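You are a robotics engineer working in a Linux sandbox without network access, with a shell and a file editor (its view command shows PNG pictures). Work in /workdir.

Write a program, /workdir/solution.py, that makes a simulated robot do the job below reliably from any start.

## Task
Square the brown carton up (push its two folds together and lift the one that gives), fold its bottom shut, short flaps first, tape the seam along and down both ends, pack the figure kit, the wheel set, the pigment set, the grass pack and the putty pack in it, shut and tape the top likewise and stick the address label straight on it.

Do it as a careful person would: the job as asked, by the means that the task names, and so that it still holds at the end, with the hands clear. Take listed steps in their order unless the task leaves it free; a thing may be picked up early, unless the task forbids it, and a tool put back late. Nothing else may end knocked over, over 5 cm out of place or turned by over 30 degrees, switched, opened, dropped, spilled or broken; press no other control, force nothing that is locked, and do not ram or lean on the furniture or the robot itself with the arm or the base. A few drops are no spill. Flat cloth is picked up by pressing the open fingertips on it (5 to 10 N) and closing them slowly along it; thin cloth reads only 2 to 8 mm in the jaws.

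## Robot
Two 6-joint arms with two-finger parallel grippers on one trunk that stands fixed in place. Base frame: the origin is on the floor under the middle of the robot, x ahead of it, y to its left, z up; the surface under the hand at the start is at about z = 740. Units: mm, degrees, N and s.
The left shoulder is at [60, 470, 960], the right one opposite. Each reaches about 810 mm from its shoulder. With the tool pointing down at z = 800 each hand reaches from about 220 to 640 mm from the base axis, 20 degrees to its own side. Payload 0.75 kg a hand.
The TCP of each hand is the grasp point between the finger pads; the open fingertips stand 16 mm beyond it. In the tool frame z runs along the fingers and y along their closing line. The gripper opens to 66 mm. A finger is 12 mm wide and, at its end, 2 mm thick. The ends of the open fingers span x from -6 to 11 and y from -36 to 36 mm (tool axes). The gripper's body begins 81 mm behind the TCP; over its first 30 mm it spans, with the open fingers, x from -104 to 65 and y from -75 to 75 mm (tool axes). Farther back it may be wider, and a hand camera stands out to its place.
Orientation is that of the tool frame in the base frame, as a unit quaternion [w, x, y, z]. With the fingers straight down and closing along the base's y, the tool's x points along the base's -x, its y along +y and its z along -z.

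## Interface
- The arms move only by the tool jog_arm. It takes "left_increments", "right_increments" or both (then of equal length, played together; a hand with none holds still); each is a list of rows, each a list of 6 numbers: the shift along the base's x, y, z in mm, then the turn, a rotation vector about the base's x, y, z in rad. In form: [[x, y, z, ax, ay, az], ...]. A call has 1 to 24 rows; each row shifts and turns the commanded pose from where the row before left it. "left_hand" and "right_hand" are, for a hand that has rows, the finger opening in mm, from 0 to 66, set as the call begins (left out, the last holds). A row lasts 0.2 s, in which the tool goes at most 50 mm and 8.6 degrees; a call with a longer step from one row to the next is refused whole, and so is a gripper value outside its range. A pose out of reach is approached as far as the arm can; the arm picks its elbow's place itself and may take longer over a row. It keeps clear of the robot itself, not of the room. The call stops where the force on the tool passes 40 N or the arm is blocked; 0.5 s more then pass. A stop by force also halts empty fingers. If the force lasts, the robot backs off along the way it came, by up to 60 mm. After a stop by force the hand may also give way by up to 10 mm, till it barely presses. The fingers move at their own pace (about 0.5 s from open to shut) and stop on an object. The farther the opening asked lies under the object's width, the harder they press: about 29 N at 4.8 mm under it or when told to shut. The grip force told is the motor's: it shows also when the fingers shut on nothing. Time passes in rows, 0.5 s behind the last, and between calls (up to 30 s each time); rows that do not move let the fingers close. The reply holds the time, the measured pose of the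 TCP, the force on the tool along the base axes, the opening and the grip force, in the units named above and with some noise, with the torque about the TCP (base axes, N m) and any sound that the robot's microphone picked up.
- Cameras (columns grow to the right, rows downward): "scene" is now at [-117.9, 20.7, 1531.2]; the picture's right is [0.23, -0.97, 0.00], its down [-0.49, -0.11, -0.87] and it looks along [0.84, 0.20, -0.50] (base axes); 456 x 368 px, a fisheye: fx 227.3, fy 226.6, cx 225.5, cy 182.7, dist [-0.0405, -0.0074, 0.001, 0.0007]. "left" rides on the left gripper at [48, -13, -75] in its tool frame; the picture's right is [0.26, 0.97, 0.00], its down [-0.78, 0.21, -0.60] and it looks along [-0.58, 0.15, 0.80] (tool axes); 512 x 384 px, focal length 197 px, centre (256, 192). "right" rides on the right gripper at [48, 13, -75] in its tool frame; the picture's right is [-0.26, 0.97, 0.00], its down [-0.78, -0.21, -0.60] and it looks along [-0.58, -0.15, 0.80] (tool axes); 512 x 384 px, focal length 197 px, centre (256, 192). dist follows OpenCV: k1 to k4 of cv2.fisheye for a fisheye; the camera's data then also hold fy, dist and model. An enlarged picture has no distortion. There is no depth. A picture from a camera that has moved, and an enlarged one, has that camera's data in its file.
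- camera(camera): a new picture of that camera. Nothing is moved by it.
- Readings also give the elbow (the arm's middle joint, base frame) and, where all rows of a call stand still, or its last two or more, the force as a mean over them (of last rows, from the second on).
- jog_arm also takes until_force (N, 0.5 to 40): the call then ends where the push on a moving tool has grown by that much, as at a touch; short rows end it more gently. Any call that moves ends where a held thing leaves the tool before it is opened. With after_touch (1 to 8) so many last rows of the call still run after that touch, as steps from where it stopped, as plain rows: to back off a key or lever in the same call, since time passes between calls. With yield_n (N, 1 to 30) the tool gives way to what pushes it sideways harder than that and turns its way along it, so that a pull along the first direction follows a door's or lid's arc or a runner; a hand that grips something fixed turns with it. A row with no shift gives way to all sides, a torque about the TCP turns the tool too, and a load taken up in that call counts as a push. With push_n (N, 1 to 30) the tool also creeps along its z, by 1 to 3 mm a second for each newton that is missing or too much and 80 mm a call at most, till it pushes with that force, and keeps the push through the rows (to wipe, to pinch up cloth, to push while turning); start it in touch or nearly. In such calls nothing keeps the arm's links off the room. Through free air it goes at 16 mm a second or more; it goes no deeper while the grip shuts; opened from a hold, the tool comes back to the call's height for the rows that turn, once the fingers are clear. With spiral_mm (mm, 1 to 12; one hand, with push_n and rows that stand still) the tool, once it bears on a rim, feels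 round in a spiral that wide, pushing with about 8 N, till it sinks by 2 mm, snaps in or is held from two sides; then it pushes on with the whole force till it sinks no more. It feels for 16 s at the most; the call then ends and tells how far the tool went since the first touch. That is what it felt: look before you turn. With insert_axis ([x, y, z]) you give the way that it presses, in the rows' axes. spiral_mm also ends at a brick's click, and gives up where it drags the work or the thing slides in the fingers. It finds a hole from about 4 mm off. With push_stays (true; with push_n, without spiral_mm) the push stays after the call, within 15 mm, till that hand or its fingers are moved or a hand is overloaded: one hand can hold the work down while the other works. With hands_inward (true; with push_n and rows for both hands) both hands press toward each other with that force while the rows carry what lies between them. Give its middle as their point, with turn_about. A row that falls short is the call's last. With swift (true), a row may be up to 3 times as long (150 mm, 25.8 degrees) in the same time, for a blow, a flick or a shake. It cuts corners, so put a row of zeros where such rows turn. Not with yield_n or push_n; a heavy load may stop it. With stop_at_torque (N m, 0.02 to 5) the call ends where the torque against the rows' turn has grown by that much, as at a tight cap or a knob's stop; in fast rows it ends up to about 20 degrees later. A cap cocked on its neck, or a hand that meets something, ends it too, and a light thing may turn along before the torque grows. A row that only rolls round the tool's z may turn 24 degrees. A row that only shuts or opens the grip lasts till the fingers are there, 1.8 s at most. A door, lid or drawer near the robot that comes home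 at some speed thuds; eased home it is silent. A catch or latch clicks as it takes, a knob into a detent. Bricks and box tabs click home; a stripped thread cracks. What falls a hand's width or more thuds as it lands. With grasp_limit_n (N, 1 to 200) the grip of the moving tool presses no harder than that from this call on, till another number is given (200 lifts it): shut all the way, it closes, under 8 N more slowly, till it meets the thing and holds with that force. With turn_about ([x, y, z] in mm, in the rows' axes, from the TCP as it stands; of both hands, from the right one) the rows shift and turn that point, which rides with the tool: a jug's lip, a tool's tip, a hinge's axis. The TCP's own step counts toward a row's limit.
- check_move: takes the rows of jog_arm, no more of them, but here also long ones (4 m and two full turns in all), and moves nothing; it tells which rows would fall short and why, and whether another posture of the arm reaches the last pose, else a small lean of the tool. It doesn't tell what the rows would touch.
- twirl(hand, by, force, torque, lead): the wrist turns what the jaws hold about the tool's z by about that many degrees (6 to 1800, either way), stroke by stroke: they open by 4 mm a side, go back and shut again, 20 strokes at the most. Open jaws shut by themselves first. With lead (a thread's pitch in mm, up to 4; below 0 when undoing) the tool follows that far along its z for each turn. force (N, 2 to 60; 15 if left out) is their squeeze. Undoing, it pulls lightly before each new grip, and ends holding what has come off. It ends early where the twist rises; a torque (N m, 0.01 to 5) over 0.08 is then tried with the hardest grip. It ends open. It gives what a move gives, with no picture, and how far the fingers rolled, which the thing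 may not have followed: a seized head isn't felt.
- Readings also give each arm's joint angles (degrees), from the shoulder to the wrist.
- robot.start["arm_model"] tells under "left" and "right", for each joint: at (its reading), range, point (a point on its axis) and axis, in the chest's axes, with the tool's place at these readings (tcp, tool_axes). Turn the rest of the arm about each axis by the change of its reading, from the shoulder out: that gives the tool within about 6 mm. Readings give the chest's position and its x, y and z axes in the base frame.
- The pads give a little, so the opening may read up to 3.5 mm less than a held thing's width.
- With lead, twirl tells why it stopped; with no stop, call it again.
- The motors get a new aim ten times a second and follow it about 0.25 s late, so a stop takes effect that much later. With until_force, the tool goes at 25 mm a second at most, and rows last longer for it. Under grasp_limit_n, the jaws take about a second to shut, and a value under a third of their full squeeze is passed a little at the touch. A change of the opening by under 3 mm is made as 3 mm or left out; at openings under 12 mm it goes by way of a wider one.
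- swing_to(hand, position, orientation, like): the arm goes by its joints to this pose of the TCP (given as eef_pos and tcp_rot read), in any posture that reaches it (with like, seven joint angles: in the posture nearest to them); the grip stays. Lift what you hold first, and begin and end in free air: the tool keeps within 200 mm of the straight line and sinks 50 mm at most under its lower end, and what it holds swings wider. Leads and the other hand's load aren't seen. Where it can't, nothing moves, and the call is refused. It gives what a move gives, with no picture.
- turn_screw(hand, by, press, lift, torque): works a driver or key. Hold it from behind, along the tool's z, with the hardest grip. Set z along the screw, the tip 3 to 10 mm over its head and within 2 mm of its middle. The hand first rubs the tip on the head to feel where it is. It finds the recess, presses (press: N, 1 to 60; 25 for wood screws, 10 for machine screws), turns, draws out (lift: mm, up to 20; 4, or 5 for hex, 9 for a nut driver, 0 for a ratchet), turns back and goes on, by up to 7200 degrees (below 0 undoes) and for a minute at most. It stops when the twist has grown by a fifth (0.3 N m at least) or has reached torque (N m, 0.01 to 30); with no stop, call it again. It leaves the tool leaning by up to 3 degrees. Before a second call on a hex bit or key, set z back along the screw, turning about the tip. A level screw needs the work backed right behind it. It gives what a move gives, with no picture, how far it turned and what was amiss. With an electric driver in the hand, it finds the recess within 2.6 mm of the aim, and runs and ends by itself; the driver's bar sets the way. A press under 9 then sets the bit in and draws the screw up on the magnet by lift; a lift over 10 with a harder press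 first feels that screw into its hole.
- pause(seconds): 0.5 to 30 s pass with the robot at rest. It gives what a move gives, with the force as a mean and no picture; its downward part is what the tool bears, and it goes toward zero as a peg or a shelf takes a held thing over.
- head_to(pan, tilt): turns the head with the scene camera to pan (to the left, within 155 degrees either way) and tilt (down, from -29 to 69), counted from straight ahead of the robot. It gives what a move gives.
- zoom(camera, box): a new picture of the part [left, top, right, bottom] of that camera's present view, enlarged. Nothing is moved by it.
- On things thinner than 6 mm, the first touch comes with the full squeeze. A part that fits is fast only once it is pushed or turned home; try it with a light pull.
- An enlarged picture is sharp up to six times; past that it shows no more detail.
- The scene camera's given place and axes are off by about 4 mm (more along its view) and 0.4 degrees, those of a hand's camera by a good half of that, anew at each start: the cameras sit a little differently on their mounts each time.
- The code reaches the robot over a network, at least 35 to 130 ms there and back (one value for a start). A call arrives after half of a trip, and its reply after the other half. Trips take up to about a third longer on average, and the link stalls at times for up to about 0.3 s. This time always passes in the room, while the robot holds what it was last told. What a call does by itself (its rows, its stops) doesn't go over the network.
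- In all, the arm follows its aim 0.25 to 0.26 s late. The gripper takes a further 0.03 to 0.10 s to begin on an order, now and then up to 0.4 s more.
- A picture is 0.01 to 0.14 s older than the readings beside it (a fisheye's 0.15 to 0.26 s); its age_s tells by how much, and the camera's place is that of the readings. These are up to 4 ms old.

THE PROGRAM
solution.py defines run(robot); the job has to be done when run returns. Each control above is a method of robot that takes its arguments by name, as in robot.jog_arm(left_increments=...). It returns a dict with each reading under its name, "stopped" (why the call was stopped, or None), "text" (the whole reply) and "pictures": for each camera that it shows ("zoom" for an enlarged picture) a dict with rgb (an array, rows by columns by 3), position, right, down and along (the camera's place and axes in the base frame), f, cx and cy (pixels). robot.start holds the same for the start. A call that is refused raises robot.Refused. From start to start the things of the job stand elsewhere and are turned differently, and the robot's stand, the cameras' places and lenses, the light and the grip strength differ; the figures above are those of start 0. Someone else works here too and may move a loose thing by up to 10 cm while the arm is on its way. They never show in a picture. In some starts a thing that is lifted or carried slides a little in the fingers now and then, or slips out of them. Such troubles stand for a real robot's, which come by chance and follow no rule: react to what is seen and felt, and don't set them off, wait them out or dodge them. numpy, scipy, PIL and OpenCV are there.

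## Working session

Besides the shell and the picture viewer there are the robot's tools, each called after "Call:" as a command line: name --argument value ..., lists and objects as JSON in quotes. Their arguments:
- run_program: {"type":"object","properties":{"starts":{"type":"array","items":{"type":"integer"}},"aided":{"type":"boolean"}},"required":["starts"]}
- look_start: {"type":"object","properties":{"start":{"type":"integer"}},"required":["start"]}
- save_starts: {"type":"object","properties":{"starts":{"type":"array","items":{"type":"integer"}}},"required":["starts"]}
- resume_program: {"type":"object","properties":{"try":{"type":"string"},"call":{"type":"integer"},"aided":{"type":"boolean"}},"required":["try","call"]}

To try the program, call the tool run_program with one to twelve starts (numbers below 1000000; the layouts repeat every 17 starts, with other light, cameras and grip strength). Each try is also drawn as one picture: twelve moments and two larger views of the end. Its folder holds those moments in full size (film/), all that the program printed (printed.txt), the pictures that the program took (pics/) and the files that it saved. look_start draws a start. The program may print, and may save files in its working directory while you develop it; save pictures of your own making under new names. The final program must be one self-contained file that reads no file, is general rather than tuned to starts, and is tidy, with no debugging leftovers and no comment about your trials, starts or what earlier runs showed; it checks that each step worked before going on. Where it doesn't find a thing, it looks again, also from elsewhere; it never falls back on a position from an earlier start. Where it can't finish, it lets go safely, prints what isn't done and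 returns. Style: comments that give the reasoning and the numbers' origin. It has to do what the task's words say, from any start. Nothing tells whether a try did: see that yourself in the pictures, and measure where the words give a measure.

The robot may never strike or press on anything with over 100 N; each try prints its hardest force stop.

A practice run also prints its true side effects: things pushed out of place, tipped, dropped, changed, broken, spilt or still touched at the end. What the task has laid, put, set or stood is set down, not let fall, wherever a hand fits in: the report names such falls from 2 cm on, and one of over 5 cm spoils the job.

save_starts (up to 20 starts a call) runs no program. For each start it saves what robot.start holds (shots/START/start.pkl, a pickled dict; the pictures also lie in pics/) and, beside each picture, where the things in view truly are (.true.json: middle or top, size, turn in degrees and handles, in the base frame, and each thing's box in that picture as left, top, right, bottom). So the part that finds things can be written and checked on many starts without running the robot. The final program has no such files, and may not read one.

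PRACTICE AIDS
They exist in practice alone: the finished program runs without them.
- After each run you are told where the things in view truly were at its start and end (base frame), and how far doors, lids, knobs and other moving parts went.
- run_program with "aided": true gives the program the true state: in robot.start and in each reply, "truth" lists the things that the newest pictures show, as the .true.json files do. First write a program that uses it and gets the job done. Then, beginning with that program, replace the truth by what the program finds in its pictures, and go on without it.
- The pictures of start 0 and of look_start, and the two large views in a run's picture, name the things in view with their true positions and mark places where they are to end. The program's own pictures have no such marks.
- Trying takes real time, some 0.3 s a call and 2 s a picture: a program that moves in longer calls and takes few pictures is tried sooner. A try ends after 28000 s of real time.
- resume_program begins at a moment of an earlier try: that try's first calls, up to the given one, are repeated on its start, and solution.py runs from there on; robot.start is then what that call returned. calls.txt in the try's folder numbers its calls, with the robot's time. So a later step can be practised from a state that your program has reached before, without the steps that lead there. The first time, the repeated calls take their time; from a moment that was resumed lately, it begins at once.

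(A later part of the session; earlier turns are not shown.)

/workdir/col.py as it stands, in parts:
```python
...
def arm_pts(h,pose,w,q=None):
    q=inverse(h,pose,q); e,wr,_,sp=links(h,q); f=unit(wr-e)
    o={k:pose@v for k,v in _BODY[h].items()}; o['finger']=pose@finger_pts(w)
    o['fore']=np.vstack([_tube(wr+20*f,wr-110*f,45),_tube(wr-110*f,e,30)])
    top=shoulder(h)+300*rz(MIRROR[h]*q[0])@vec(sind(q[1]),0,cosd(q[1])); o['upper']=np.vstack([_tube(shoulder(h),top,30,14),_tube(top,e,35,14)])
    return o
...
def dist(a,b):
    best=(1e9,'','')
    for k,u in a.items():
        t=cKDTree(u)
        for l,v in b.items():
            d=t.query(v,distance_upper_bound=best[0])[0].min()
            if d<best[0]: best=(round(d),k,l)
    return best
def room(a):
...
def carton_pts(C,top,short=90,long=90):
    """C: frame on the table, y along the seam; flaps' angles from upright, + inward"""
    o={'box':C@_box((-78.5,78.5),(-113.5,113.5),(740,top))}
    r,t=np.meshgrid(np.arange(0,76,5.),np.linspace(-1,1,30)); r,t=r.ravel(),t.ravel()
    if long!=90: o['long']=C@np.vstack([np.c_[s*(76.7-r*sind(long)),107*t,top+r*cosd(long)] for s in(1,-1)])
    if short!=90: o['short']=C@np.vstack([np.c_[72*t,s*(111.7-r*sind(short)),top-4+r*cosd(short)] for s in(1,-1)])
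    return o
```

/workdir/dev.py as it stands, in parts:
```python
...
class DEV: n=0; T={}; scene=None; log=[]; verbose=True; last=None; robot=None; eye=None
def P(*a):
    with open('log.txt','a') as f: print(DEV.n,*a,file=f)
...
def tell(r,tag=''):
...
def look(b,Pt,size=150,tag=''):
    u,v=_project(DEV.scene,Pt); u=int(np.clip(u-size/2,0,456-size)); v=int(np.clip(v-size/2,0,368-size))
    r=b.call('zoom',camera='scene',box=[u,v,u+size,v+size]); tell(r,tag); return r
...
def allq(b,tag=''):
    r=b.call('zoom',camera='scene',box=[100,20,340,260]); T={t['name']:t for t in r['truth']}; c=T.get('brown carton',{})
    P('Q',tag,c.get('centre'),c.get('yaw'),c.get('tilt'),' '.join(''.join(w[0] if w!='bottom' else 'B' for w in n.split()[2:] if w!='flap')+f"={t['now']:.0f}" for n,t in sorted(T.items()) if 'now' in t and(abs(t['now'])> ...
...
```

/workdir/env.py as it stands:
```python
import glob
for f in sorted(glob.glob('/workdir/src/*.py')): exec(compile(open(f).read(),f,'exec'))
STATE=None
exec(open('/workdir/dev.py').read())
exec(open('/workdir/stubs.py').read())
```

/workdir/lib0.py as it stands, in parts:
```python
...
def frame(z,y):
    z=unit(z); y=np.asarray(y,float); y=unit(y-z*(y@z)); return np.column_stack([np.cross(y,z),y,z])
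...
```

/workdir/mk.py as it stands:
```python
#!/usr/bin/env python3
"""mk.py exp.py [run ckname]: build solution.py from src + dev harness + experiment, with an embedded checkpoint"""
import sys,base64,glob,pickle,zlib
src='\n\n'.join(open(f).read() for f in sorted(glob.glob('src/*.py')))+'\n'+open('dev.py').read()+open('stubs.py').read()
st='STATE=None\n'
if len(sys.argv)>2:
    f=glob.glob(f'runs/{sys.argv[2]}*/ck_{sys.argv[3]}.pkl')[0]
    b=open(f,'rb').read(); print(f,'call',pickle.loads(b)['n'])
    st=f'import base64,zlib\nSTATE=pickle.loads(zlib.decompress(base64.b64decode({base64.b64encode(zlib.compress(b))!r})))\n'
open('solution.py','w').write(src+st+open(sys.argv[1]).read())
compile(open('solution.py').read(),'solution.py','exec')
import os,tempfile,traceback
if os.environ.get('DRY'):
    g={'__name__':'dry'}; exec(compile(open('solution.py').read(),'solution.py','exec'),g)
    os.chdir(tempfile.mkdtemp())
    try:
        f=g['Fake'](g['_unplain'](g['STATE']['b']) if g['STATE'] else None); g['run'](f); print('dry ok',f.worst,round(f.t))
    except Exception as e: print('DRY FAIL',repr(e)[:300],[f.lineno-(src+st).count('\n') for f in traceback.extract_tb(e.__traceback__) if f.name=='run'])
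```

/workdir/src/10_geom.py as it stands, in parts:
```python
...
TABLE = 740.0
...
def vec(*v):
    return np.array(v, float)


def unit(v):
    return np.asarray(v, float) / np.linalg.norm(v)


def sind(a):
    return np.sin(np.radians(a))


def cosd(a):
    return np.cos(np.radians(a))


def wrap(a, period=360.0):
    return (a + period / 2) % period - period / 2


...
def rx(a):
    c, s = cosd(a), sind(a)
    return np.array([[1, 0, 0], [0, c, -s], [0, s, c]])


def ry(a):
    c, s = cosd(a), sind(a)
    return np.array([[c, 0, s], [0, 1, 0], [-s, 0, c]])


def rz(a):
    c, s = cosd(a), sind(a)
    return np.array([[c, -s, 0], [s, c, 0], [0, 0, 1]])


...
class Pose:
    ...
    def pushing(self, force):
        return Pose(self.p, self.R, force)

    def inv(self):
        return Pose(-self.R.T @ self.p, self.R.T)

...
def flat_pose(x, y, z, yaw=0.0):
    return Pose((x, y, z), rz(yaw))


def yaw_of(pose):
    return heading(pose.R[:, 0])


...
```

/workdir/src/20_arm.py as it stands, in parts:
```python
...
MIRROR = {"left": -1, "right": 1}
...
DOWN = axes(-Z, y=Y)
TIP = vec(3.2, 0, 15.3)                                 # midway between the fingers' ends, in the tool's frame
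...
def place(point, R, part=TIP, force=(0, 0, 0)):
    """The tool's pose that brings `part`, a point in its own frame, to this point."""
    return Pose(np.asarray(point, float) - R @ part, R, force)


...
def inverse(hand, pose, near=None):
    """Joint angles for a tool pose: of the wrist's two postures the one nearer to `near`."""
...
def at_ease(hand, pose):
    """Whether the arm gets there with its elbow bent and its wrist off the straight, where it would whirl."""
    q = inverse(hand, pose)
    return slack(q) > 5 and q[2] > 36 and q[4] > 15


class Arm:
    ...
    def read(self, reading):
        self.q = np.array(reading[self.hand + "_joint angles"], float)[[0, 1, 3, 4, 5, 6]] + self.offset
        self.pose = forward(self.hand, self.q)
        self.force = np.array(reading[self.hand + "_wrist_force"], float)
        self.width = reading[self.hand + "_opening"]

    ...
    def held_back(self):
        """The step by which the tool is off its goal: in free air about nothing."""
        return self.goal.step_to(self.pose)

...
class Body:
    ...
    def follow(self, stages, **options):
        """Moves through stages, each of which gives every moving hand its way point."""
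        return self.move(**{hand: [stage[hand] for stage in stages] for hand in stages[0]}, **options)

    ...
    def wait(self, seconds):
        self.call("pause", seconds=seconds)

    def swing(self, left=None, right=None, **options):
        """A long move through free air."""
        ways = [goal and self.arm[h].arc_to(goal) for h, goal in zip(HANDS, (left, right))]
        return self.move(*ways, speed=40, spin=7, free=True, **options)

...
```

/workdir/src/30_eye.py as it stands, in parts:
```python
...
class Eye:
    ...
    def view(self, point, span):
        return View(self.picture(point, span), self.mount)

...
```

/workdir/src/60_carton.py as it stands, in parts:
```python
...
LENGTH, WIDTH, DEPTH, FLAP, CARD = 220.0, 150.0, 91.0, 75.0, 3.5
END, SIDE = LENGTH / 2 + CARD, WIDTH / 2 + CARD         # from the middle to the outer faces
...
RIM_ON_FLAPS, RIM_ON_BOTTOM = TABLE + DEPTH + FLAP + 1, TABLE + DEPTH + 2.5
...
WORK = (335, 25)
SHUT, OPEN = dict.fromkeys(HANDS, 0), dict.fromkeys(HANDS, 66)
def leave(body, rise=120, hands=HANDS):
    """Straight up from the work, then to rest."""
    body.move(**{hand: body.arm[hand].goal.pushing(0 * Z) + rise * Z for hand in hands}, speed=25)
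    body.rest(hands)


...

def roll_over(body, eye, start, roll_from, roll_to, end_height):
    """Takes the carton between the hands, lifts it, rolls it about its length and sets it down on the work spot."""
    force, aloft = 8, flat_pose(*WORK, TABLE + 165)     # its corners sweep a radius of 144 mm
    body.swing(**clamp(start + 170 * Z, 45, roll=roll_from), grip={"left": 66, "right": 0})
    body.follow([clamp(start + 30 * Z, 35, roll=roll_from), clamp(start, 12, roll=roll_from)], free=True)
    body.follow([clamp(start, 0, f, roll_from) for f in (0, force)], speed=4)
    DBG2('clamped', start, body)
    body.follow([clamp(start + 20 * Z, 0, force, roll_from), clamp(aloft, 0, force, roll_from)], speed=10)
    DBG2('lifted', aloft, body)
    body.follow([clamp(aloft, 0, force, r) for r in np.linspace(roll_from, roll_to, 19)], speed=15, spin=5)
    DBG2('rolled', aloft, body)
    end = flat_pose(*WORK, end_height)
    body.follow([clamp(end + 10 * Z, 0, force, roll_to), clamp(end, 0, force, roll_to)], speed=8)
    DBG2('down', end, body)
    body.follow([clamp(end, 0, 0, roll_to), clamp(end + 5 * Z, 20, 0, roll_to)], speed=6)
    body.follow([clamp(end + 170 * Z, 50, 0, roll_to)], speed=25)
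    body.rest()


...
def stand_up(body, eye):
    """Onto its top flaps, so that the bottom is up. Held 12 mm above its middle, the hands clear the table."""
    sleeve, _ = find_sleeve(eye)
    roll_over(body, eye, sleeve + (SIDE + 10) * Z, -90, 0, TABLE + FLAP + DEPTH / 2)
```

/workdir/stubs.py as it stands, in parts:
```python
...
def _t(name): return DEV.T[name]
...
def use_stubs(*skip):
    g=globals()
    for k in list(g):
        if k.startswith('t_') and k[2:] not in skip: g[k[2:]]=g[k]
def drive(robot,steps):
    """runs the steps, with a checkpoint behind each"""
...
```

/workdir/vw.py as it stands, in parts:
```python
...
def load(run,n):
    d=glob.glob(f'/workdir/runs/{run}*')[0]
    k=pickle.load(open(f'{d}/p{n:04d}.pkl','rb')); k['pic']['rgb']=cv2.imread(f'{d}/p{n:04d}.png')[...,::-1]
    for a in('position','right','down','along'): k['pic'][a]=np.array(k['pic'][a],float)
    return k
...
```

```bash
cd /workdir && W=260 ./G 069; cat > M <<'E'
#!/bin/bash
# M run cols w [tag-pattern] : mosaic of the last N pictures of a run whose call stack matches
python3 - "$@" <<'P'
import sys,glob,pickle,re,os
sys.path.insert(0,'/workdir'); from mos import mos
a=sys.argv[1:]; pat=a[3] if len(a)>3 else 'look'
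f=[f[:-3]+'png' for f in sorted(glob.glob(f'/workdir/runs/{a[0]}*/p*.pkl')) if re.search(pat,' '.join(pickle.load(open(f,'rb')).get('tag',[])))]
mos(f[-int(os.environ.get('N',12)):],'/workdir/v/a.png',int(a[1]),int(a[2]))
P
E
chmod +x M; ./M 069 4 380
```

```text
== 069_start6
156 sleeve [339.0, 20.0, 742.0] -89.0 0 2.0
161 squeezed L [-0.2 114.2 2.5] [-0.2 -0.4 0.6] [2.4 7.7 1.3] R [1.7 -259.9 10.1] [1.4 0.1 0.4] [-6.8 -15.2 3.9]
162 Q squeezed None None None bw=178.0 lw=2.0
164 30 L [-0.4 114.2 2.3] [-0.3 -0.3 0.4] [-1.4 5.9 1. ] R [2.5 -240.6 79.8] [2.5 -0.6 0.3] [1.4 -7.4 -4.6]
165 Q 30 [341.0, 29.0, 742.0] -90.0 0 bw=150.0 lw=30.0
167 84 L [-1.2 112.4 3.5] [-1. -1.7 0.7] [-1.8 3.4 12.4] R [2.7 -127.8 154.3] [2.6 -2. 0.5] [-5.7 -9.2 1.3]
168 Q 84 [339.0, 27.0, 744.0] -91.0 1 bw=94.0 lw=86.0 rw=86.0
172 131 L [2.5 265.1 181.3] [2.5 0.6 -0.6] [3.5 -1.9 -4.7] R [4.4 -13.2 118.7] [4.4 -1.5 1. ] [-6.8 -10.4 1.9]
173 Q 131 [339.0, 27.0, 742.0] -91.0 0 bw=48.2 lw=131.8 rw=131.8
175 86.5 L [3.5 265.5 183.8] [3.4 1. 1.9] [0.3 -0.2 -1.9] R [-0.3 -117.2 154.1] [-0.1 2. -0.2] [6.8 9.8 3.3]
176 Q 86.5 [336.0, 18.0, 742.0] -90.0 0 bw=88.1 lw=91.9 rw=91.9
181 sleeve [336.0, 18.0, 742.0] -90.0 0 89.7
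181 CK square_up t=0
182 sleeve [336.0, 18.0, 742.0] -90.0 0 89.7
185 clamped l [1.8 113.7 -0.5] [1.7 0.2 -0.5 0. -0.4 0.1] [-6. 14. 6.] r [1.5 -114.3 -1. ] [1.3 -0.8 -1. -0.1 0.1 -0.6] [-4. -13. 6.]
186 T C[337, 19, 742] yaw-90 tilt0 In[298, 19, 819] bt=0 bw=90 lB=0 lt=0 lw=90 rB=0 rt=0 rw=90
187 lifted l [-1. 113.4 -4.1] [-0.9 -0.1 -4. 0.3 0. -0.3] [6. 6. -11.] r [-0.3 -114.8 -5.4] [-0.4 -1.4 -5.2 -0.9 0.5 -0.4] [5. -6. -8.]
188 T C[332, 26, 814] yaw-90 tilt1 In[293, 26, 891] bt=0 bw=90 lB=0 lt=0 lw=90 rB=0 rt=0 rw=90
190 rolled l [1. 114.3 0.9] [1.1 -0.2 0.6 -1. -0.4 -0.4] [-7. 10. 5.] r [1.6 -116.4 -1.2] [1.6 -1.9 -0.8 -1.4 -0. 0.1] [-7. -11. 4.]
191 T C[248, 26, 905] yaw-90 tilt90 In[325, 26, 944] bB=0 bw=90 lB=0 lt=0 lw=90 rB=0 rt=0 rw=90
192 down l [1.6 114.7 1.5] [1.7 0.1 1.1 -1.3 -0.6 -0.3] [-6. 13. 6.] r [3.2 -116. 0.7] [3.2 -1.5 1. -1.1 -0.2 0. ] [-4. -12. 5.]
193 T C[249, 26, 861] yaw-89 tilt90 In[326, 27, 901] bB=0 bw=91 lB=0 lt=0 lw=89 rB=0 rt=0 rw=89
196 CK stand_up t=369
```

View /workdir/v/a.png

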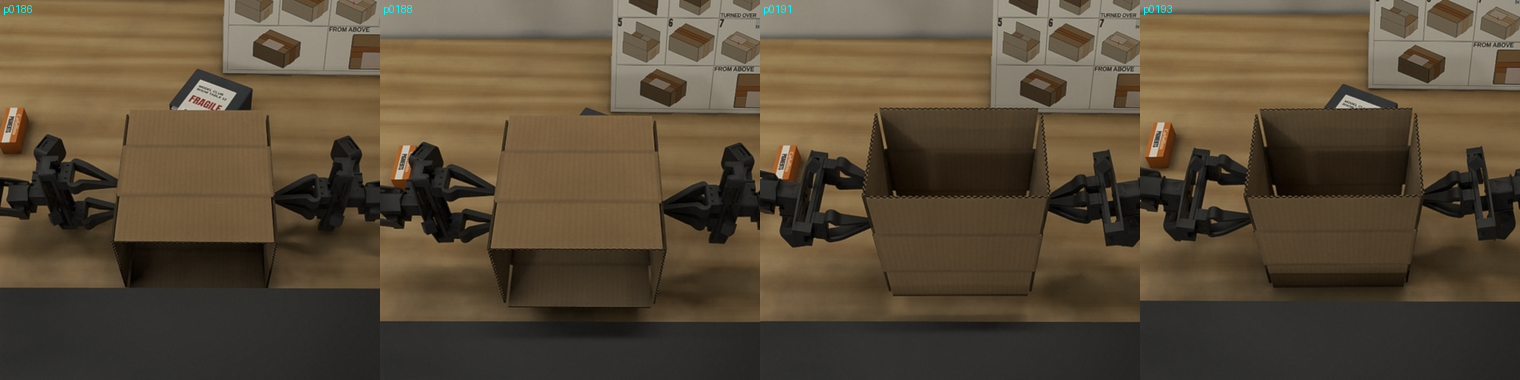

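```bash
cd /workdir && python3 - <<'E'
p='src/60_carton.py'; s=open(p).read()
s=s.replace("def roll_over(body, eye, start, roll_from, roll_to, end_height):","def roll_over(body, start, roll_from, roll_to, end):")
s=s.replace("    end = flat_pose(*WORK, end_height)\n","")
s=s.replace("roll_over(body, eye, sleeve + (SIDE + 10) * Z, -90, 0, TABLE + FLAP + DEPTH / 2)","roll_over(body, sleeve + (SIDE + 10) * Z, -90, 0, flat_pose(*WORK, TABLE + FLAP + DEPTH / 2) + 10 * X)")
s=s.replace("Held 12 mm above","Held 10 mm above")
s+='''

def on_flap(crease, inward, angle, radius, off, force):
    """A point `radius` up a flap that is bent in by `angle` and `off` outside it, and a force square on the flap."""
    along, into = inward * sind(angle) + Z * cosd(angle), inward * cosd(angle) - Z * sind(angle)
    return crease + radius * along - off * into, force * into


def on_short_flaps(box, angle, radius=62, off=7, lean=45, force=0):
    """Open fingers on both short flaps, whose creases lie 4 mm under the long ones. One tip would skew the carton."""
    stage = {}
    for hand, m in MIRROR.items():
        point, push = on_flap(vec(0, -m * LENGTH / 2, -4), m * Y, angle, radius, off, force)
        stage[hand] = (box @ place(point, rx(m * lean) @ rz(-90 * m) @ DOWN)).pushing(box.R @ push)
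    return stage


def fold_short(body, box):
    """Folds both short flaps in and on to their stop at 135 degrees, from where they spring back to about level."""
    body.swing(**on_short_flaps(box, 0, 140, 30), grip=OPEN)
    body.follow([on_short_flaps(box, 0, 62, 22)], free=True)
    body.follow([on_short_flaps(box, a, force=min(a / 4, 4)) for a in (0, 5, 15, 30, 45, 60, 75)], speed=6)
    DBG3(75, box, body)
    deep = [on_short_flaps(box, a, 30, 4.5, np.interp(a, (80, 105), (35, 25)), 8) for a in (85, 95, 105, 115, 125, 134)]
    body.follow([on_short_flaps(box, 80, 30, 6, 35, 4)] + deep, speed=4)
    DBG3(134, box, body)
    for k in range(5):
        body.wait(30)
        body.follow([on_short_flaps(box, a, 30, 5, 25) for a in (120, 105, 90, 75, 60)], speed=4)
        DBG3('rel', box, body)
        if k<4: body.follow(deep, speed=4)
    body.follow([on_short_flaps(box, 20, 90, 10, 30)], speed=15)


def DBG3(tag, frame, body):
    P('  ', tag, *[x for h, a in body.arm.items() for x in (h[0], frame.inv() @ (a.pose @ TIP), a.held_back()[:3], a.force.round())])
    allq(body)


def on_long_flaps(box, angle, radius=60, off=6.5, force=0, lean=(32, 28)):
    """Shut fingertips on both long flaps, the left hand's on the near one. The hands lean apart to keep clear."""
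    stage = {}
    for hand, m in MIRROR.items():
        point, push = on_flap(vec(m * WIDTH / 2, 0, 0), -m * X, angle, radius, off, force)
        R = rx(m * lean[0]) @ ry(m * lean[1]) @ rz(30 if hand == "left" else -90) @ DOWN
        stage[hand] = (box @ place(point, R)).pushing(box.R @ push)
    return stage


def fold_long(body, box):
    body.swing(**on_long_flaps(box, 0, 125, 30), grip=SHUT)
    body.follow([on_long_flaps(box, 0, 60, 22)], free=True)
    body.follow([on_long_flaps(box, a, force=min(a / 2.5, 6)) for a in (0, 5, 15, 30, 45)], speed=5)
    DBG3(45, box, body)
    body.follow([on_long_flaps(box, a, force=7) for a in (60, 75, 90)], speed=5)
    DBG3(90, box, body); look(body, box.p, 120)
    for k in range(3):
        body.wait(30)
        body.follow([on_long_flaps(box, a) for a in (75, 60, 45, 30)], speed=8)
        DBG3('rel', box, body)
        if k<2: body.follow([on_long_flaps(box, a, force=7) for a in (45, 60, 75, 90)], speed=5)
    leave(body)


def shorts(body, eye):
    fold_short(body, find_box(eye, RIM_ON_FLAPS))
    leave(body)


def longs(body, eye):
    fold_long(body, find_box(eye, RIM_ON_FLAPS))
    find_box(eye, RIM_ON_FLAPS)
'''
open(p,'w').write(s)
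E
cat >> stubs.py <<'E'
def t_find_box(eye,rim,guess=None):
    g=guess or flat_pose(*WORK,rim)
    eye.view(g.p,480); tell(DEV.last,'box')
    t=_t('brown carton'); yaw=yaw_of(g)+wrap(t['yaw']+90-yaw_of(g),180)
    c=vec(*t['centre']); i=_t('brown carton inside')
    return flat_pose(*i['top'][:2],rim,yaw)
E
cat > e1.py <<'E'
def run(robot):
    DEV.verbose=False
    use_stubs(); drive(robot,[shorts,longs])
E
python3 mk.py e1.py 069_start6 stand_up
```

```text
runs/069_start6/ck_stand_up.pkl call 196
```

Call:
resume_program --try "069_start6" --call 196 --aided true

```text
start 6: the program ran to its end; ended at 576 s after 32 calls; force stops 0; side effects: none; picture: runs/070_start6/film.png
truly, at the start (base frame, mm): figure kit middle [265.0, 110.0, 753.0], turned -90.0 degrees; brown carton inside top [287.0, -96.0, 818.0], turned -66.0 degrees; wheel set middle [634.0, 166.0, 755.0], turned 7.0 degrees; pigment set middle [586.0, -171.0, 757.0], turned 34.0 degrees; grass pack middle [352.0, 132.0, 752.0], turned -102.0 degrees; putty pack middle [541.0, 185.0, 754.0], turned 39.0 degrees; address label middle [559.0, -47.0, 815.0], turned -91.0 degrees; brown carton left wall middle [309.0, -48.0, 748.0], turned to 2.0 degrees (shut 90.0, open 0.0); brown carton front bottom flap middle [247.0, -114.0, 742.0], turned to 0.0 degrees (shut 90.0, open 0.0); brown carton left bottom flap middle [236.0, -81.0, 748.0], turned to 0.0 degrees (shut 90.0, open 0.0); brown carton back wall middle [385.0, -216.0, 751.0], turned to 178.0 degrees (shut 90.0, open 0.0); brown carton front top flap middle [399.0, -45.0, 742.0], turned to 0.0 degrees (shut 90.0, open 0.0); brown carton left top flap middle [381.0, -15.0, 748.0], turned to 0.0 degrees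 (shut 90.0, open 0.0); brown carton back bottom flap middle [309.0, -251.0, 751.0], turned to 0.0 degrees (shut 90.0, open 0.0); brown carton back top flap middle [461.0, -182.0, 751.0], turned to 0.0 degrees (shut 90.0, open 0.0); label feeder middle [585.0, -48.0, 777.0], turned -91.0 degrees
truly, at the end (base frame, mm): brown carton middle [253.0, 32.0, 861.0], turned -89.0 degrees; figure kit middle [425.0, 444.0, 753.0], turned 1.0 degrees; brown carton inside top [329.0, 33.0, 901.0], turned -89.0 degrees; wheel set middle [422.0, 560.0, 755.0], turned -14.0 degrees; pigment set middle [544.0, 373.0, 757.0], turned -179.0 degrees; grass pack middle [546.0, 491.0, 752.0], turned 1.0 degrees; putty pack middle [543.0, 612.0, 754.0], turned 1.0 degrees; address label middle [551.0, 9.0, 815.0], turned -118.0 degrees; brown carton left wall middle [328.0, 141.0, 861.0], turned to 87.5 degrees (shut 90.0, open 0.0); brown carton left bottom flap middle [327.0, 103.0, 907.0], turned to 84.3 degrees (shut 90.0, open 0.0); brown carton right wall middle [331.0, -82.0, 861.0], turned to 87.5 degrees (shut 90.0, open 0.0); brown carton right bottom flap middle [332.0, -45.0, 908.0], turned to 82.8 degrees (shut 90.0, open 0.0); brown carton front bottom flap middle [253.0, 32.0, 945.0], turned to 1.0 degrees (shut 90.0, open 0.0); brown carton left top flap middle [328.0, 141.0, 782.0], turned to 0.0 degrees (shut 90.0, open 0.0); red tape gun middle [429.0, -479.0, 769.0], turned -4.0 degrees; brown carton back bottom flap middle [406.0, 27.0, 945.0], turned to 0.0 degrees (shut 90.0, open 0.0)
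truly, parts that move: brown carton left wall turns from 90 (shut) to 0 (open) degrees: 2 at the start, 2 to 132.6 on the way, 87.5 at the end; brown carton front bottom flap turns from 90 (shut) to 0 (open) degrees: 0 at the start, 0 to 5.4 on the way, 1 at the end; brown carton left bottom flap turns from 90 (shut) to 0 (open) degrees: 0 at the start, 0 to 121.3 on the way, 84.3 at the end; brown carton back wall turns from 90 (shut) to 0 (open) degrees: 178 at the start, 47.4 to 178 on the way, 92.5 at the end; brown carton front top flap turns from 90 (shut) to 0 (open) degrees: 0 at the start, 0 to 0.2 on the way, 0.2 at the end; brown carton left top flap turns from 90 (shut) to 0 (open) degrees: 0 at the start, 0 to 0 on the way, 0 at the end; brown carton back bottom flap turns from 90 (shut) to 0 (open) degrees: 0 at the start, 0 to 0 on the way, 0 at the end; brown carton back top flap turns from 90 (shut) to 0 (open) degrees: 0 at the start, 0 to 0.6 on the way, 0.6 at the end
```

```bash
cd /workdir && W=200 ./G 070; ./M 070 4 380 'look|find_box'
```

```text
== 070_start6
198 T box C[250, 26, 861] yaw-89 tilt90 In[327, 27, 901] bB=0 fB=0 gun[429, -479, 769] -4 0 lB=0 lt=0 lw=89 rB=0 rw=89
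201 75 l [2.5 53.7 17.6] [2.4 1.9 -1.3] [-6. 9. 5.] r [3.2 -54.3 18.8] [3.2 -2.2 0.1] [-5. -10. 4.]
202 Q [252.0, 28.0, 861.0] -89.0 90 lB=74 lw=89 rB=74
203 134 l [2.7 79.3 -9.5] [2.6 -5.5 11.8] [3. -8. 23.] r [1.7 -76.9 -7.7] [1.4 8.1 13.6] [4. 12. 22.]
204 Q [252.0, 28.0, 861.0] -89.0 90 lB=114 lw=89 rB=108
206 rel l [1. 85.6 14.7] [1. -0.8 -0.7] [5. -5. -4.] r [1.4 -85.8 13.8] [1.5 0.9 -1.5] [7. 9. -4.]
207 Q [250.0, 30.0, 861.0] -89.0 90 lB=73 lw=88 rB=80
210 rel l [2. 84.7 15.2] [2.1 -1.7 -0.2] [4. -5. -4.] r [1.9 -85.5 13.3] [2. 1.1 -1.9] [6. 8. -4.]
211 Q [252.0, 31.0, 861.0] -89.0 90 fB=1 lB=73 lw=88 rB=83
214 rel l [1. 85.8 14.8] [1. -0.7 -0.5] [2. -3. -6.] r [2.8 -86.8 12.9] [2.9 -0.1 -2.3] [6. 8. -3.]
215 Q [252.0, 32.0, 861.0] -89.0 90 fB=1 lB=76 lw=88 rB=83
218 rel l [-0.2 86.3 13.1] [-0. -0.3 -2.2] [2. -2. -6.] r [2.4 -86.4 12.3] [2.5 0.3 -3. ] [7. 8. -3.]
219 Q [252.0, 31.0, 861.0] -89.0 90 lB=80 lw=88 rB=83
222 rel l [1.3 86.5 13.8] [1.4 0.1 -1.6] [0. -2. -6.] r [3.1 -85.3 13.4] [3.1 1.3 -1.9] [6. 6. -4.]
223 Q [253.0, 32.0, 861.0] -89.0 90 fB=1 lB=84 lw=88 rB=83
226 CK shorts t=575
228 T box C[253, 32, 861] yaw-89 tilt90 In[329, 33, 901] bB=0 fB=1 gun[429, -479, 769] -4 0 lB=84 lt=0 lw=88 rB=83 rw=88
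228 TROUBLE longs the right hand can't reach [441. 25. 1042.] None ['longs:841', 'fold_long:821', 'swing:343', 'arc_to:272']
228 CK fail t=0
```

View /workdir/v/a.png

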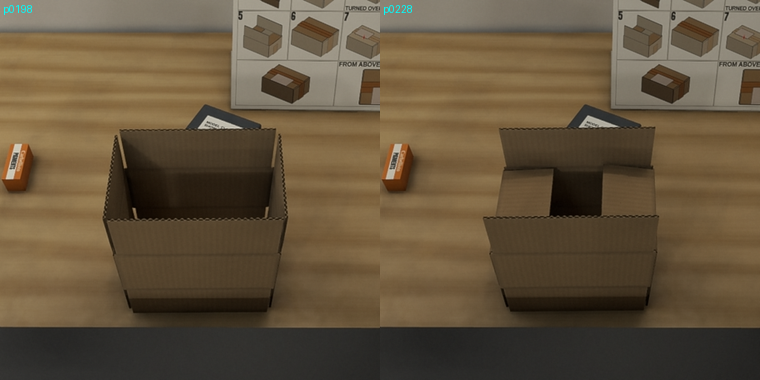

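```bash
cd /workdir && cat > t.py <<'E'
exec(open('env.py').read()); exec(open('col.py').read())
def pose(box,side,a,R,back=0):
    inward=-side*X; al=lambda a: inward*sind(a)+Z*cosd(a); it=lambda a: inward*cosd(a)-Z*sind(a); b=max(a,0)
    return box@place(side*75*X+75*al(a)-14*al(b)-(7+back)*it(b),R)
cases=[(flat_pose(*WORK,RIM_ON_FLAPS),a,bk) for a,bk in((0,20),(45,0),(90,0))]+[(flat_pose(*WORK,RIM_ON_BOTTOM),a,bk) for a,bk in((-45,12),(0,0),(45,0),(90,0))]
res={}
for h,m in MIRROR.items():
  for side in(1,-1):
    o=[]
    for ly in(25,32,40,48):
      for lx in(10,18,26):
        for sp in range(-180,180,30):
            R=rx(m*ly)@ry(side*lx)@rz(sp)@DOWN; ps=[pose(b,side,a,R,bk) for b,a,bk in cases]
            if not all(at_ease(h,p+dx*X+dy*Y) for p in ps+[ps[0]+60*Z] for dx,dy in((10,10*m),(-10,-10*m))): continue
            c=(99,)
            for (b,a,bk),p in zip(cases,ps):
                pts=arm_pts(h,p,0); c=min(c,room(pts)); pts={k:v for k,v in pts.items() if k in('plate','cube','d405','wrist')}
                c=min(c,dist(pts,carton_pts(flat_pose(*WORK,0),b.p[2],90,a)))
            o.append((min(c[0],30)+lx*.5,ly,lx,sp,c,[int(inverse(h,ps[2])[k]) for k in(3,4,5)]))
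    o.sort(key=lambda t:-t[0]); res[h,side]=o; print(h,side,len(o)); [print('  ',x) for x in o[:6]]
for sl in(1,-1):
    o=[]
    for a_ in res['left',sl][:10]:
        for b_ in res['right',-sl][:10]:
            b,a,bk=cases[2]
            pl=arm_pts('left',pose(b,sl,a,rx(-a_[1])@ry(sl*a_[2])@rz(a_[3])@DOWN),0); pr=arm_pts('right',pose(b,-sl,a,rx(b_[1])@ry(-sl*b_[2])@rz(b_[3])@DOWN),0)
            K=('plate','cube','d405','wrist'); d=dist({k:pl[k] for k in K},{k:pr[k] for k in K})
            o.append((min(d[0],50)*.5+a_[0]+b_[0],a_[1:4],b_[1:4],d))
    o.sort(key=lambda t:-t[0]); print('left side',sl); [print('  ',x) for x in o[:4]]
E
time python3 t.py
```

```text
left 1 30
   (32.0, 40, 10, -120, (27, 'cube', 'long'), [46, 52, -105])
   (28.0, 40, 10, 60, (23, 'd405', 'box'), [47, 52, 73])
   (28.0, 40, 10, 90, (23, 'd405', 'long'), [47, 52, 103])
   (28.0, 40, 10, 120, (23, 'd405', 'long'), [47, 52, 133])
   (27.0, 40, 10, -60, (22, 'cube', 'long'), [46, 52, -45])
   (27.0, 40, 10, -30, (22, 'plate', 'box'), [46, 52, -15])
left -1 39
   (43.0, 25, 26, -180, (36, 'plate', 'box'), [-28, 31, -88])
   (43.0, 25, 26, -150, (34, 'plate', 'box'), [-27, 31, -58])
   (43.0, 25, 26, -120, (39, 'plate', 'box'), [-27, 31, -28])
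   (43.0, 25, 26, -90, (38, 'finger', 'baseplate'), [-27, 31, 0])
   (43.0, 25, 26, -60, (37, 'finger', 'baseplate'), [-27, 31, 30])
   (43.0, 25, 26, -30, (38, 'finger', 'baseplate'), [-26, 31, 60])
right 1 10
   (20.0, 48, 10, 120, (15, 'cube', 'box'), [57, 48, -112])
   (19.0, 48, 10, -120, (14, 'd405', 'long'), [57, 48, 126])
   (19.0, 48, 10, -90, (14, 'd405', 'long'), [57, 48, 96])
   (15.0, 48, 10, -60, (10, 'plate', 'long'), [57, 48, 66])
   (14.0, 48, 10, 60, (9, 'cube', 'long'), [56, 49, -51])
   (13.0, 48, 10, 30, (8, 'plate', 'box'), [56, 49, -22])
right -1 59
   (43.0, 25, 26, -180, (36, 'plate', 'box'), [-26, 36, -87])
   (43.0, 25, 26, -150, (33, 'd405', 'baseplate'), [-27, 35, -117])
   (43.0, 25, 26, -120, (35, 'd405', 'box'), [-26, 35, -148])
   (43.0, 25, 26, -30, (34, 'plate', 'box'), [-26, 36, 120])
   (43.0, 25, 26, 0, (38, 'finger', 'baseplate'), [-26, 36, 90])
   (43.0, 25, 26, 30, (38, 'finger', 'baseplate'), [-26, 36, 60])
left side 1
   (92.5, (40, 10, -120), (25, 26, -150), (35, 'd405', 'cube'))
   (91.5, (40, 10, 90), (25, 26, -120), (41, 'cube', 'cube'))
   (91.0, (40, 10, 60), (25, 26, -180), (40, 'cube', 'plate'))
   (91.0, (40, 10, 90), (25, 26, 60), (40, 'plate', 'd405'))
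left side -1
   (87.0, (25, 26, 150), (48, 10, 120), (48, 'cube', 'd405'))
   (85.5, (25, 26, -60), (48, 10, -90), (47, 'd405', 'cube'))
   (85.5, (25, 26, 120), (48, 10, -90), (47, 'cube', 'cube'))
   (85.0, (25, 26, -90), (48, 10, -90), (46, 'd405', 'plate'))
real	0m17.195s
user	0m17.111s
sys	0m0.160s
```

```bash
cd /workdir && python3 - <<'E'
p='src/60_carton.py'; s=open(p).read()
a=s.index('def on_flap')
s=s[:a]+'''def on_flap(box, crease, angle, radius, R, back=0, force=0):
    """Fingertips `radius` up the outside of the flap at this crease, which is bent in by `angle`, or `back` off it.

    Of a flap that leans out they can't get at the outside; there they push its edge with their flank.
    """
    inward = -unit(crease * (1, 1, 0))
    along = lambda a: inward * sind(a) + Z * cosd(a)
    into = along(max(angle, 0) + 90)
    corner = 5 * abs(R[:, 0] @ into) + 1.5 * abs(R[:, 1] @ into)
    point = crease + FLAP * along(angle) - (FLAP - radius) * along(max(angle, 0)) - (CARD + corner + back) * into
    return (box @ place(point, R)).pushing(box.R @ into * force)


def on_short_flaps(box, angle, radius=62, back=0, force=0):
    """Open fingers on both short flaps, whose creases lie 4 mm under the long ones. One tip would skew the carton.

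    Leaning out by 33 degrees or more, the hand's plate stays beyond the ends of the long flaps.
    """
    lean = np.interp(radius, (30, 62), (33, 45))
    return {hand: on_flap(box, vec(0, -m * LENGTH / 2, -4), angle, radius, rx(m * lean) @ rz(90 * m) @ DOWN, back, force)
            for hand, m in MIRROR.items()}


def fold_short(body, box):
    """Folds both short flaps in and on to their stop at 135 degrees, from where they spring back to about level."""
    body.swing(**on_short_flaps(box + 90 * Z, 0, back=25), grip=OPEN)
    body.follow([on_short_flaps(box, 0, back=15)], free=True)
    body.follow([on_short_flaps(box, a, force=min(a / 4, 4)) for a in (0, 5, 15, 30, 45, 60, 75)], speed=6)
    DBG3(75, box, body)
    deep = [on_short_flaps(box, a, 30, force=8) for a in (85, 95, 105, 115, 125, 134)]
    body.follow([on_short_flaps(box, 80, 30, force=4)] + deep, speed=4)
    DBG3(134, box, body)
    for k in range(3):
        body.wait(30)
        body.follow([on_short_flaps(box, a, 30) for a in (120, 105, 90, 75, 60)], speed=4)
        DBG3('rel', box, body)
        if k<2: body.follow(deep, speed=4)


def DBG3(tag, frame, body):
    P('  ', tag, *[x for h, a in body.arm.items() for x in (h[0], frame.inv() @ (a.pose @ TIP), a.held_back()[:3], a.force.round())])
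    allq(body)


def on_long_flaps(box, angle, back=0, force=0):
    """Shut fingertips on the middle of both long flaps, the left hand's on the far one.

    These slants keep the hands 20 mm or more off the carton, the robot's plate and each other, and within reach.
    """
    return {"left": on_flap(box, WIDTH / 2 * X, angle, 60, rx(-40) @ ry(10) @ rz(90) @ DOWN, back, force),
            "right": on_flap(box, -WIDTH / 2 * X, angle, 60, rx(25) @ ry(-26) @ rz(60) @ DOWN, back, force)}


def fold_long(body, box):
    body.swing(**on_long_flaps(box + 60 * Z, 0, 20), grip=SHUT)
    body.follow([on_long_flaps(box, 0, 15)], free=True)
    body.follow([on_long_flaps(box, a, force=min(a / 2.5, 6)) for a in (0, 5, 15, 30, 45)], speed=5)
    DBG3(45, box, body)
    body.follow([on_long_flaps(box, a, force=7) for a in (60, 75, 90)], speed=5)
    DBG3(90, box, body); look(body, box.p, 120)
    for k in range(3):
        body.wait(30)
        body.follow([on_long_flaps(box, a) for a in (75, 60, 45, 30)], speed=8)
        DBG3('rel', box, body)
        if k<2: body.follow([on_long_flaps(box, a, force=7) for a in (45, 60, 75, 90)], speed=5)
    leave(body)


def shorts(body, eye):
    fold_short(body, find_box(eye, RIM_ON_FLAPS))
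    leave(body)


def longs(body, eye):
    fold_long(body, find_box(eye, RIM_ON_FLAPS))
    find_box(eye, RIM_ON_FLAPS)
'''
open(p,'w').write(s)
E
python3 mk.py e1.py 069_start6 stand_up
```

```text
runs/069_start6/ck_stand_up.pkl call 196
```

Call:
resume_program --try "069_start6" --call 196 --aided true

```text
start 6: the program ran to its end; ended at 629 s after 45 calls; force stops 0; side effects: none; picture: runs/071_start6/film.png
truly, at the start (base frame, mm): figure kit middle [265.0, 110.0, 753.0], turned -90.0 degrees; brown carton inside top [287.0, -96.0, 818.0], turned -66.0 degrees; wheel set middle [634.0, 166.0, 755.0], turned 7.0 degrees; pigment set middle [586.0, -171.0, 757.0], turned 34.0 degrees; grass pack middle [352.0, 132.0, 752.0], turned -102.0 degrees; putty pack middle [541.0, 185.0, 754.0], turned 39.0 degrees; address label middle [559.0, -47.0, 815.0], turned -91.0 degrees; brown carton left wall middle [309.0, -48.0, 748.0], turned to 2.0 degrees (shut 90.0, open 0.0); brown carton front bottom flap middle [247.0, -114.0, 742.0], turned to 0.0 degrees (shut 90.0, open 0.0); brown carton left bottom flap middle [236.0, -81.0, 748.0], turned to 0.0 degrees (shut 90.0, open 0.0); brown carton back wall middle [385.0, -216.0, 751.0], turned to 178.0 degrees (shut 90.0, open 0.0); brown carton front top flap middle [399.0, -45.0, 742.0], turned to 0.0 degrees (shut 90.0, open 0.0); brown carton left top flap middle [381.0, -15.0, 748.0], turned to 0.0 degrees (shut 90.0, open 0.0); brown carton back bottom flap middle [309.0, -251.0, 751.0], turned to 0.0 degrees (shut 90.0, open 0.0); brown carton back top flap middle [461.0, -182.0, 751.0], turned to 0.0 degrees (shut 90.0, open 0.0); label feeder middle [585.0, -48.0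, 777.0], turned -91.0 degrees
truly, at the end (base frame, mm): brown carton middle [246.0, 34.0, 861.0], turned -86.0 degrees; figure kit middle [425.0, 444.0, 753.0], turned 1.0 degrees; brown carton inside top [322.0, 39.0, 901.0], turned -86.0 degrees; wheel set middle [422.0, 560.0, 755.0], turned -14.0 degrees; pigment set middle [544.0, 373.0, 757.0], turned -179.0 degrees; grass pack middle [546.0, 491.0, 752.0], turned 1.0 degrees; putty pack middle [543.0, 612.0, 754.0], turned 1.0 degrees; address label middle [551.0, 9.0, 815.0], turned -118.0 degrees; brown carton left wall middle [315.0, 149.0, 861.0], turned to 88.8 degrees (shut 90.0, open 0.0); brown carton left bottom flap middle [317.0, 111.0, 905.0], turned to 88.0 degrees (shut 90.0, open 0.0); brown carton right wall middle [330.0, -74.0, 861.0], turned to 88.8 degrees (shut 90.0, open 0.0); brown carton left top flap middle [315.0, 149.0, 782.0], turned to 0.0 degrees (shut 90.0, open 0.0); brown carton front bottom flap middle [276.0, 36.0, 930.0], turned to 53.2 degrees (shut 90.0, open 0.0); brown carton back bottom flap middle [369.0, 39.0, 930.0], turned to 53.2 degrees (shut 90.0, open 0.0); brown carton right bottom flap middle [328.0, -36.0, 905.0], turned to 88.0 degrees (shut 90.0, open 0.0); red tape gun middle [429.0, -479.0, 769.0], turned -4.0 degrees
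truly, parts that move: brown carton left wall turns from 90 (shut) to 0 (open) degrees: 2 at the start, 2 to 89.8 on the way, 88.8 at the end; brown carton front bottom flap turns from 90 (shut) to 0 (open) degrees: 0 at the start, 0 to 90.3 on the way, 53.2 at the end; brown carton left bottom flap turns from 90 (shut) to 0 (open) degrees: 0 at the start, 0 to 137.4 on the way, 88 at the end; brown carton back wall turns from 90 (shut) to 0 (open) degrees: 178 at the start, 90.2 to 178 on the way, 91.2 at the end; brown carton front top flap turns from 90 (shut) to 0 (open) degrees: 0 at the start, 0 to 1.2 on the way, 1.2 at the end; brown carton left top flap turns from 90 (shut) to 0 (open) degrees: 0 at the start, 0 to 0 on the way, 0 at the end; brown carton back bottom flap turns from 90 (shut) to 0 (open) degrees: 0 at the start, 0 to 90.3 on the way, 53.2 at the end; brown carton back top flap turns from 90 (shut) to 0 (open) degrees: 0 at the start, 0 to 1.2 on the way, 1.1 at the end
```

```bash
cd /workdir && W=200 ./G 071; ./M 071 4 380 'look|find_box'
```

```text
== 071_start6
198 T box C[250, 26, 861] yaw-89 tilt90 In[327, 27, 901] bB=0 fB=0 gun[429, -479, 769] -4 0 lB=0 lt=0 lw=89 rB=0 rw=89
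201 75 l [3. 53. 18.7] [2.8 1.4 0.8] [-5. 8. 5.] r [3. -54.1 17.6] [3.1 -2.4 -0.2] [-5. -9. 5.]
202 Q [253.0, 26.0, 861.0] -88.0 90 lB=74 lw=90 rB=76
203 134 l [1.4 84.6 -19.9] [1.2 2.1 -1.1] [1. -5. 7.] r [1.9 -84.7 -21.6] [2. -2. -2.7] [0. 4. 7.]
204 Q [250.0, 26.0, 861.0] -88.0 90 lB=136 lw=90 rB=137
206 rel l [1.6 85.6 13. ] [1.5 -0.3 -1.3] [4. -3. -5.] r [1.2 -84.5 13.2] [1.2 1.4 -1.1] [7. 9. -4.]
207 Q [250.0, 26.0, 861.0] -88.0 90 lB=83 lw=89 rB=83
210 rel l [2.5 85.3 13.1] [2.4 -0.6 -1.1] [3. -3. -6.] r [1.2 -84.3 12.9] [1.3 1.6 -1.4] [7. 8. -4.]
211 Q [251.0, 27.0, 861.0] -88.0 90 lB=83 lw=89 rB=83
214 rel l [2.3 84.8 16. ] [2.2 -1. 1.7] [4. -5. -5.] r [1.1 -85.9 11.8] [1.2 0.1 -2.4] [4. 6. -5.]
215 Q [251.0, 27.0, 861.0] -88.0 90 lB=83 lw=89 rB=83
217 CK shorts t=499
219 T box C[251, 27, 861] yaw-88 tilt90 In[327, 29, 901] bB=0 fB=0 gun[429, -479, 769] -4 0 lB=83 lt=0 lw=89 rB=83 rw=89
222 45 l [49.5 6.3 47.1] [11.6 6.8 -0.1] [14. -3. 3.] r [-43. 5.2 47.7] [-7.2 4.8 2.1] [-9. -6. 4.]
223 Q [246.0, 29.0, 861.0] -87.0 90 bB=33 fB=41 lB=86 lw=90 rB=86
224 90 l [24.8 4.4 6.3] [9.4 4.7 -0.6] [4. 0. 8.] r [-23.7 4.8 6.5] [-8.7 4.3 -0.1] [-1. 4. 11.]
225 Q [246.0, 28.0, 861.0] -87.0 90 bB=90 fB=90 lB=90 lw=90 rB=90
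226 T C[246, 28, 861] yaw-87 tilt90 In[322, 31, 901] bB=90 bt=0 bw=90 fB=90 lB=90 lw=90 rB=90 rw=90
228 rel l [51. -0. 54.8] [0.6 0. -0.3] [-9. 7. -1.] r [-47.8 -1. 48.9] [1.6 -0.9 -5.5] [4. 13. -2.]
229 Q [246.0, 25.0, 861.0] -87.0 90 bB=53 fB=53 lB=87 lw=90 rB=87
232 rel l [51.2 0.5 55.5] [0.8 0.6 0.3] [-9. 8. -1.] r [-48.3 -2.7 47.4] [1.2 -2.4 -7. ] [3. 8. -4.]
233 Q [246.0, 29.0, 861.0] -87.0 90 bB=53 fB=53 ft=1 lB=88 lw=89 rB=88
236 rel l [51.4 1. 55.1] [0.9 1.1 -0.1] [-10. 7. -1.] r [-46.9 -1.8 48.7] [2.5 -1.6 -5.7] [4. 13. -2.]
237 Q [246.0, 34.0, 861.0] -86.0 90 bB=53 fB=53 ft=1 lB=88 lw=89 rB=88
241 T box C[246, 34, 861] yaw-86 tilt90 In[322, 39, 901] bB=53 fB=53 gun[429, -479, 769] -4 0 lB=88 lt=0 lw=89 rB=88 rw=89
241 CK longs t=0
```

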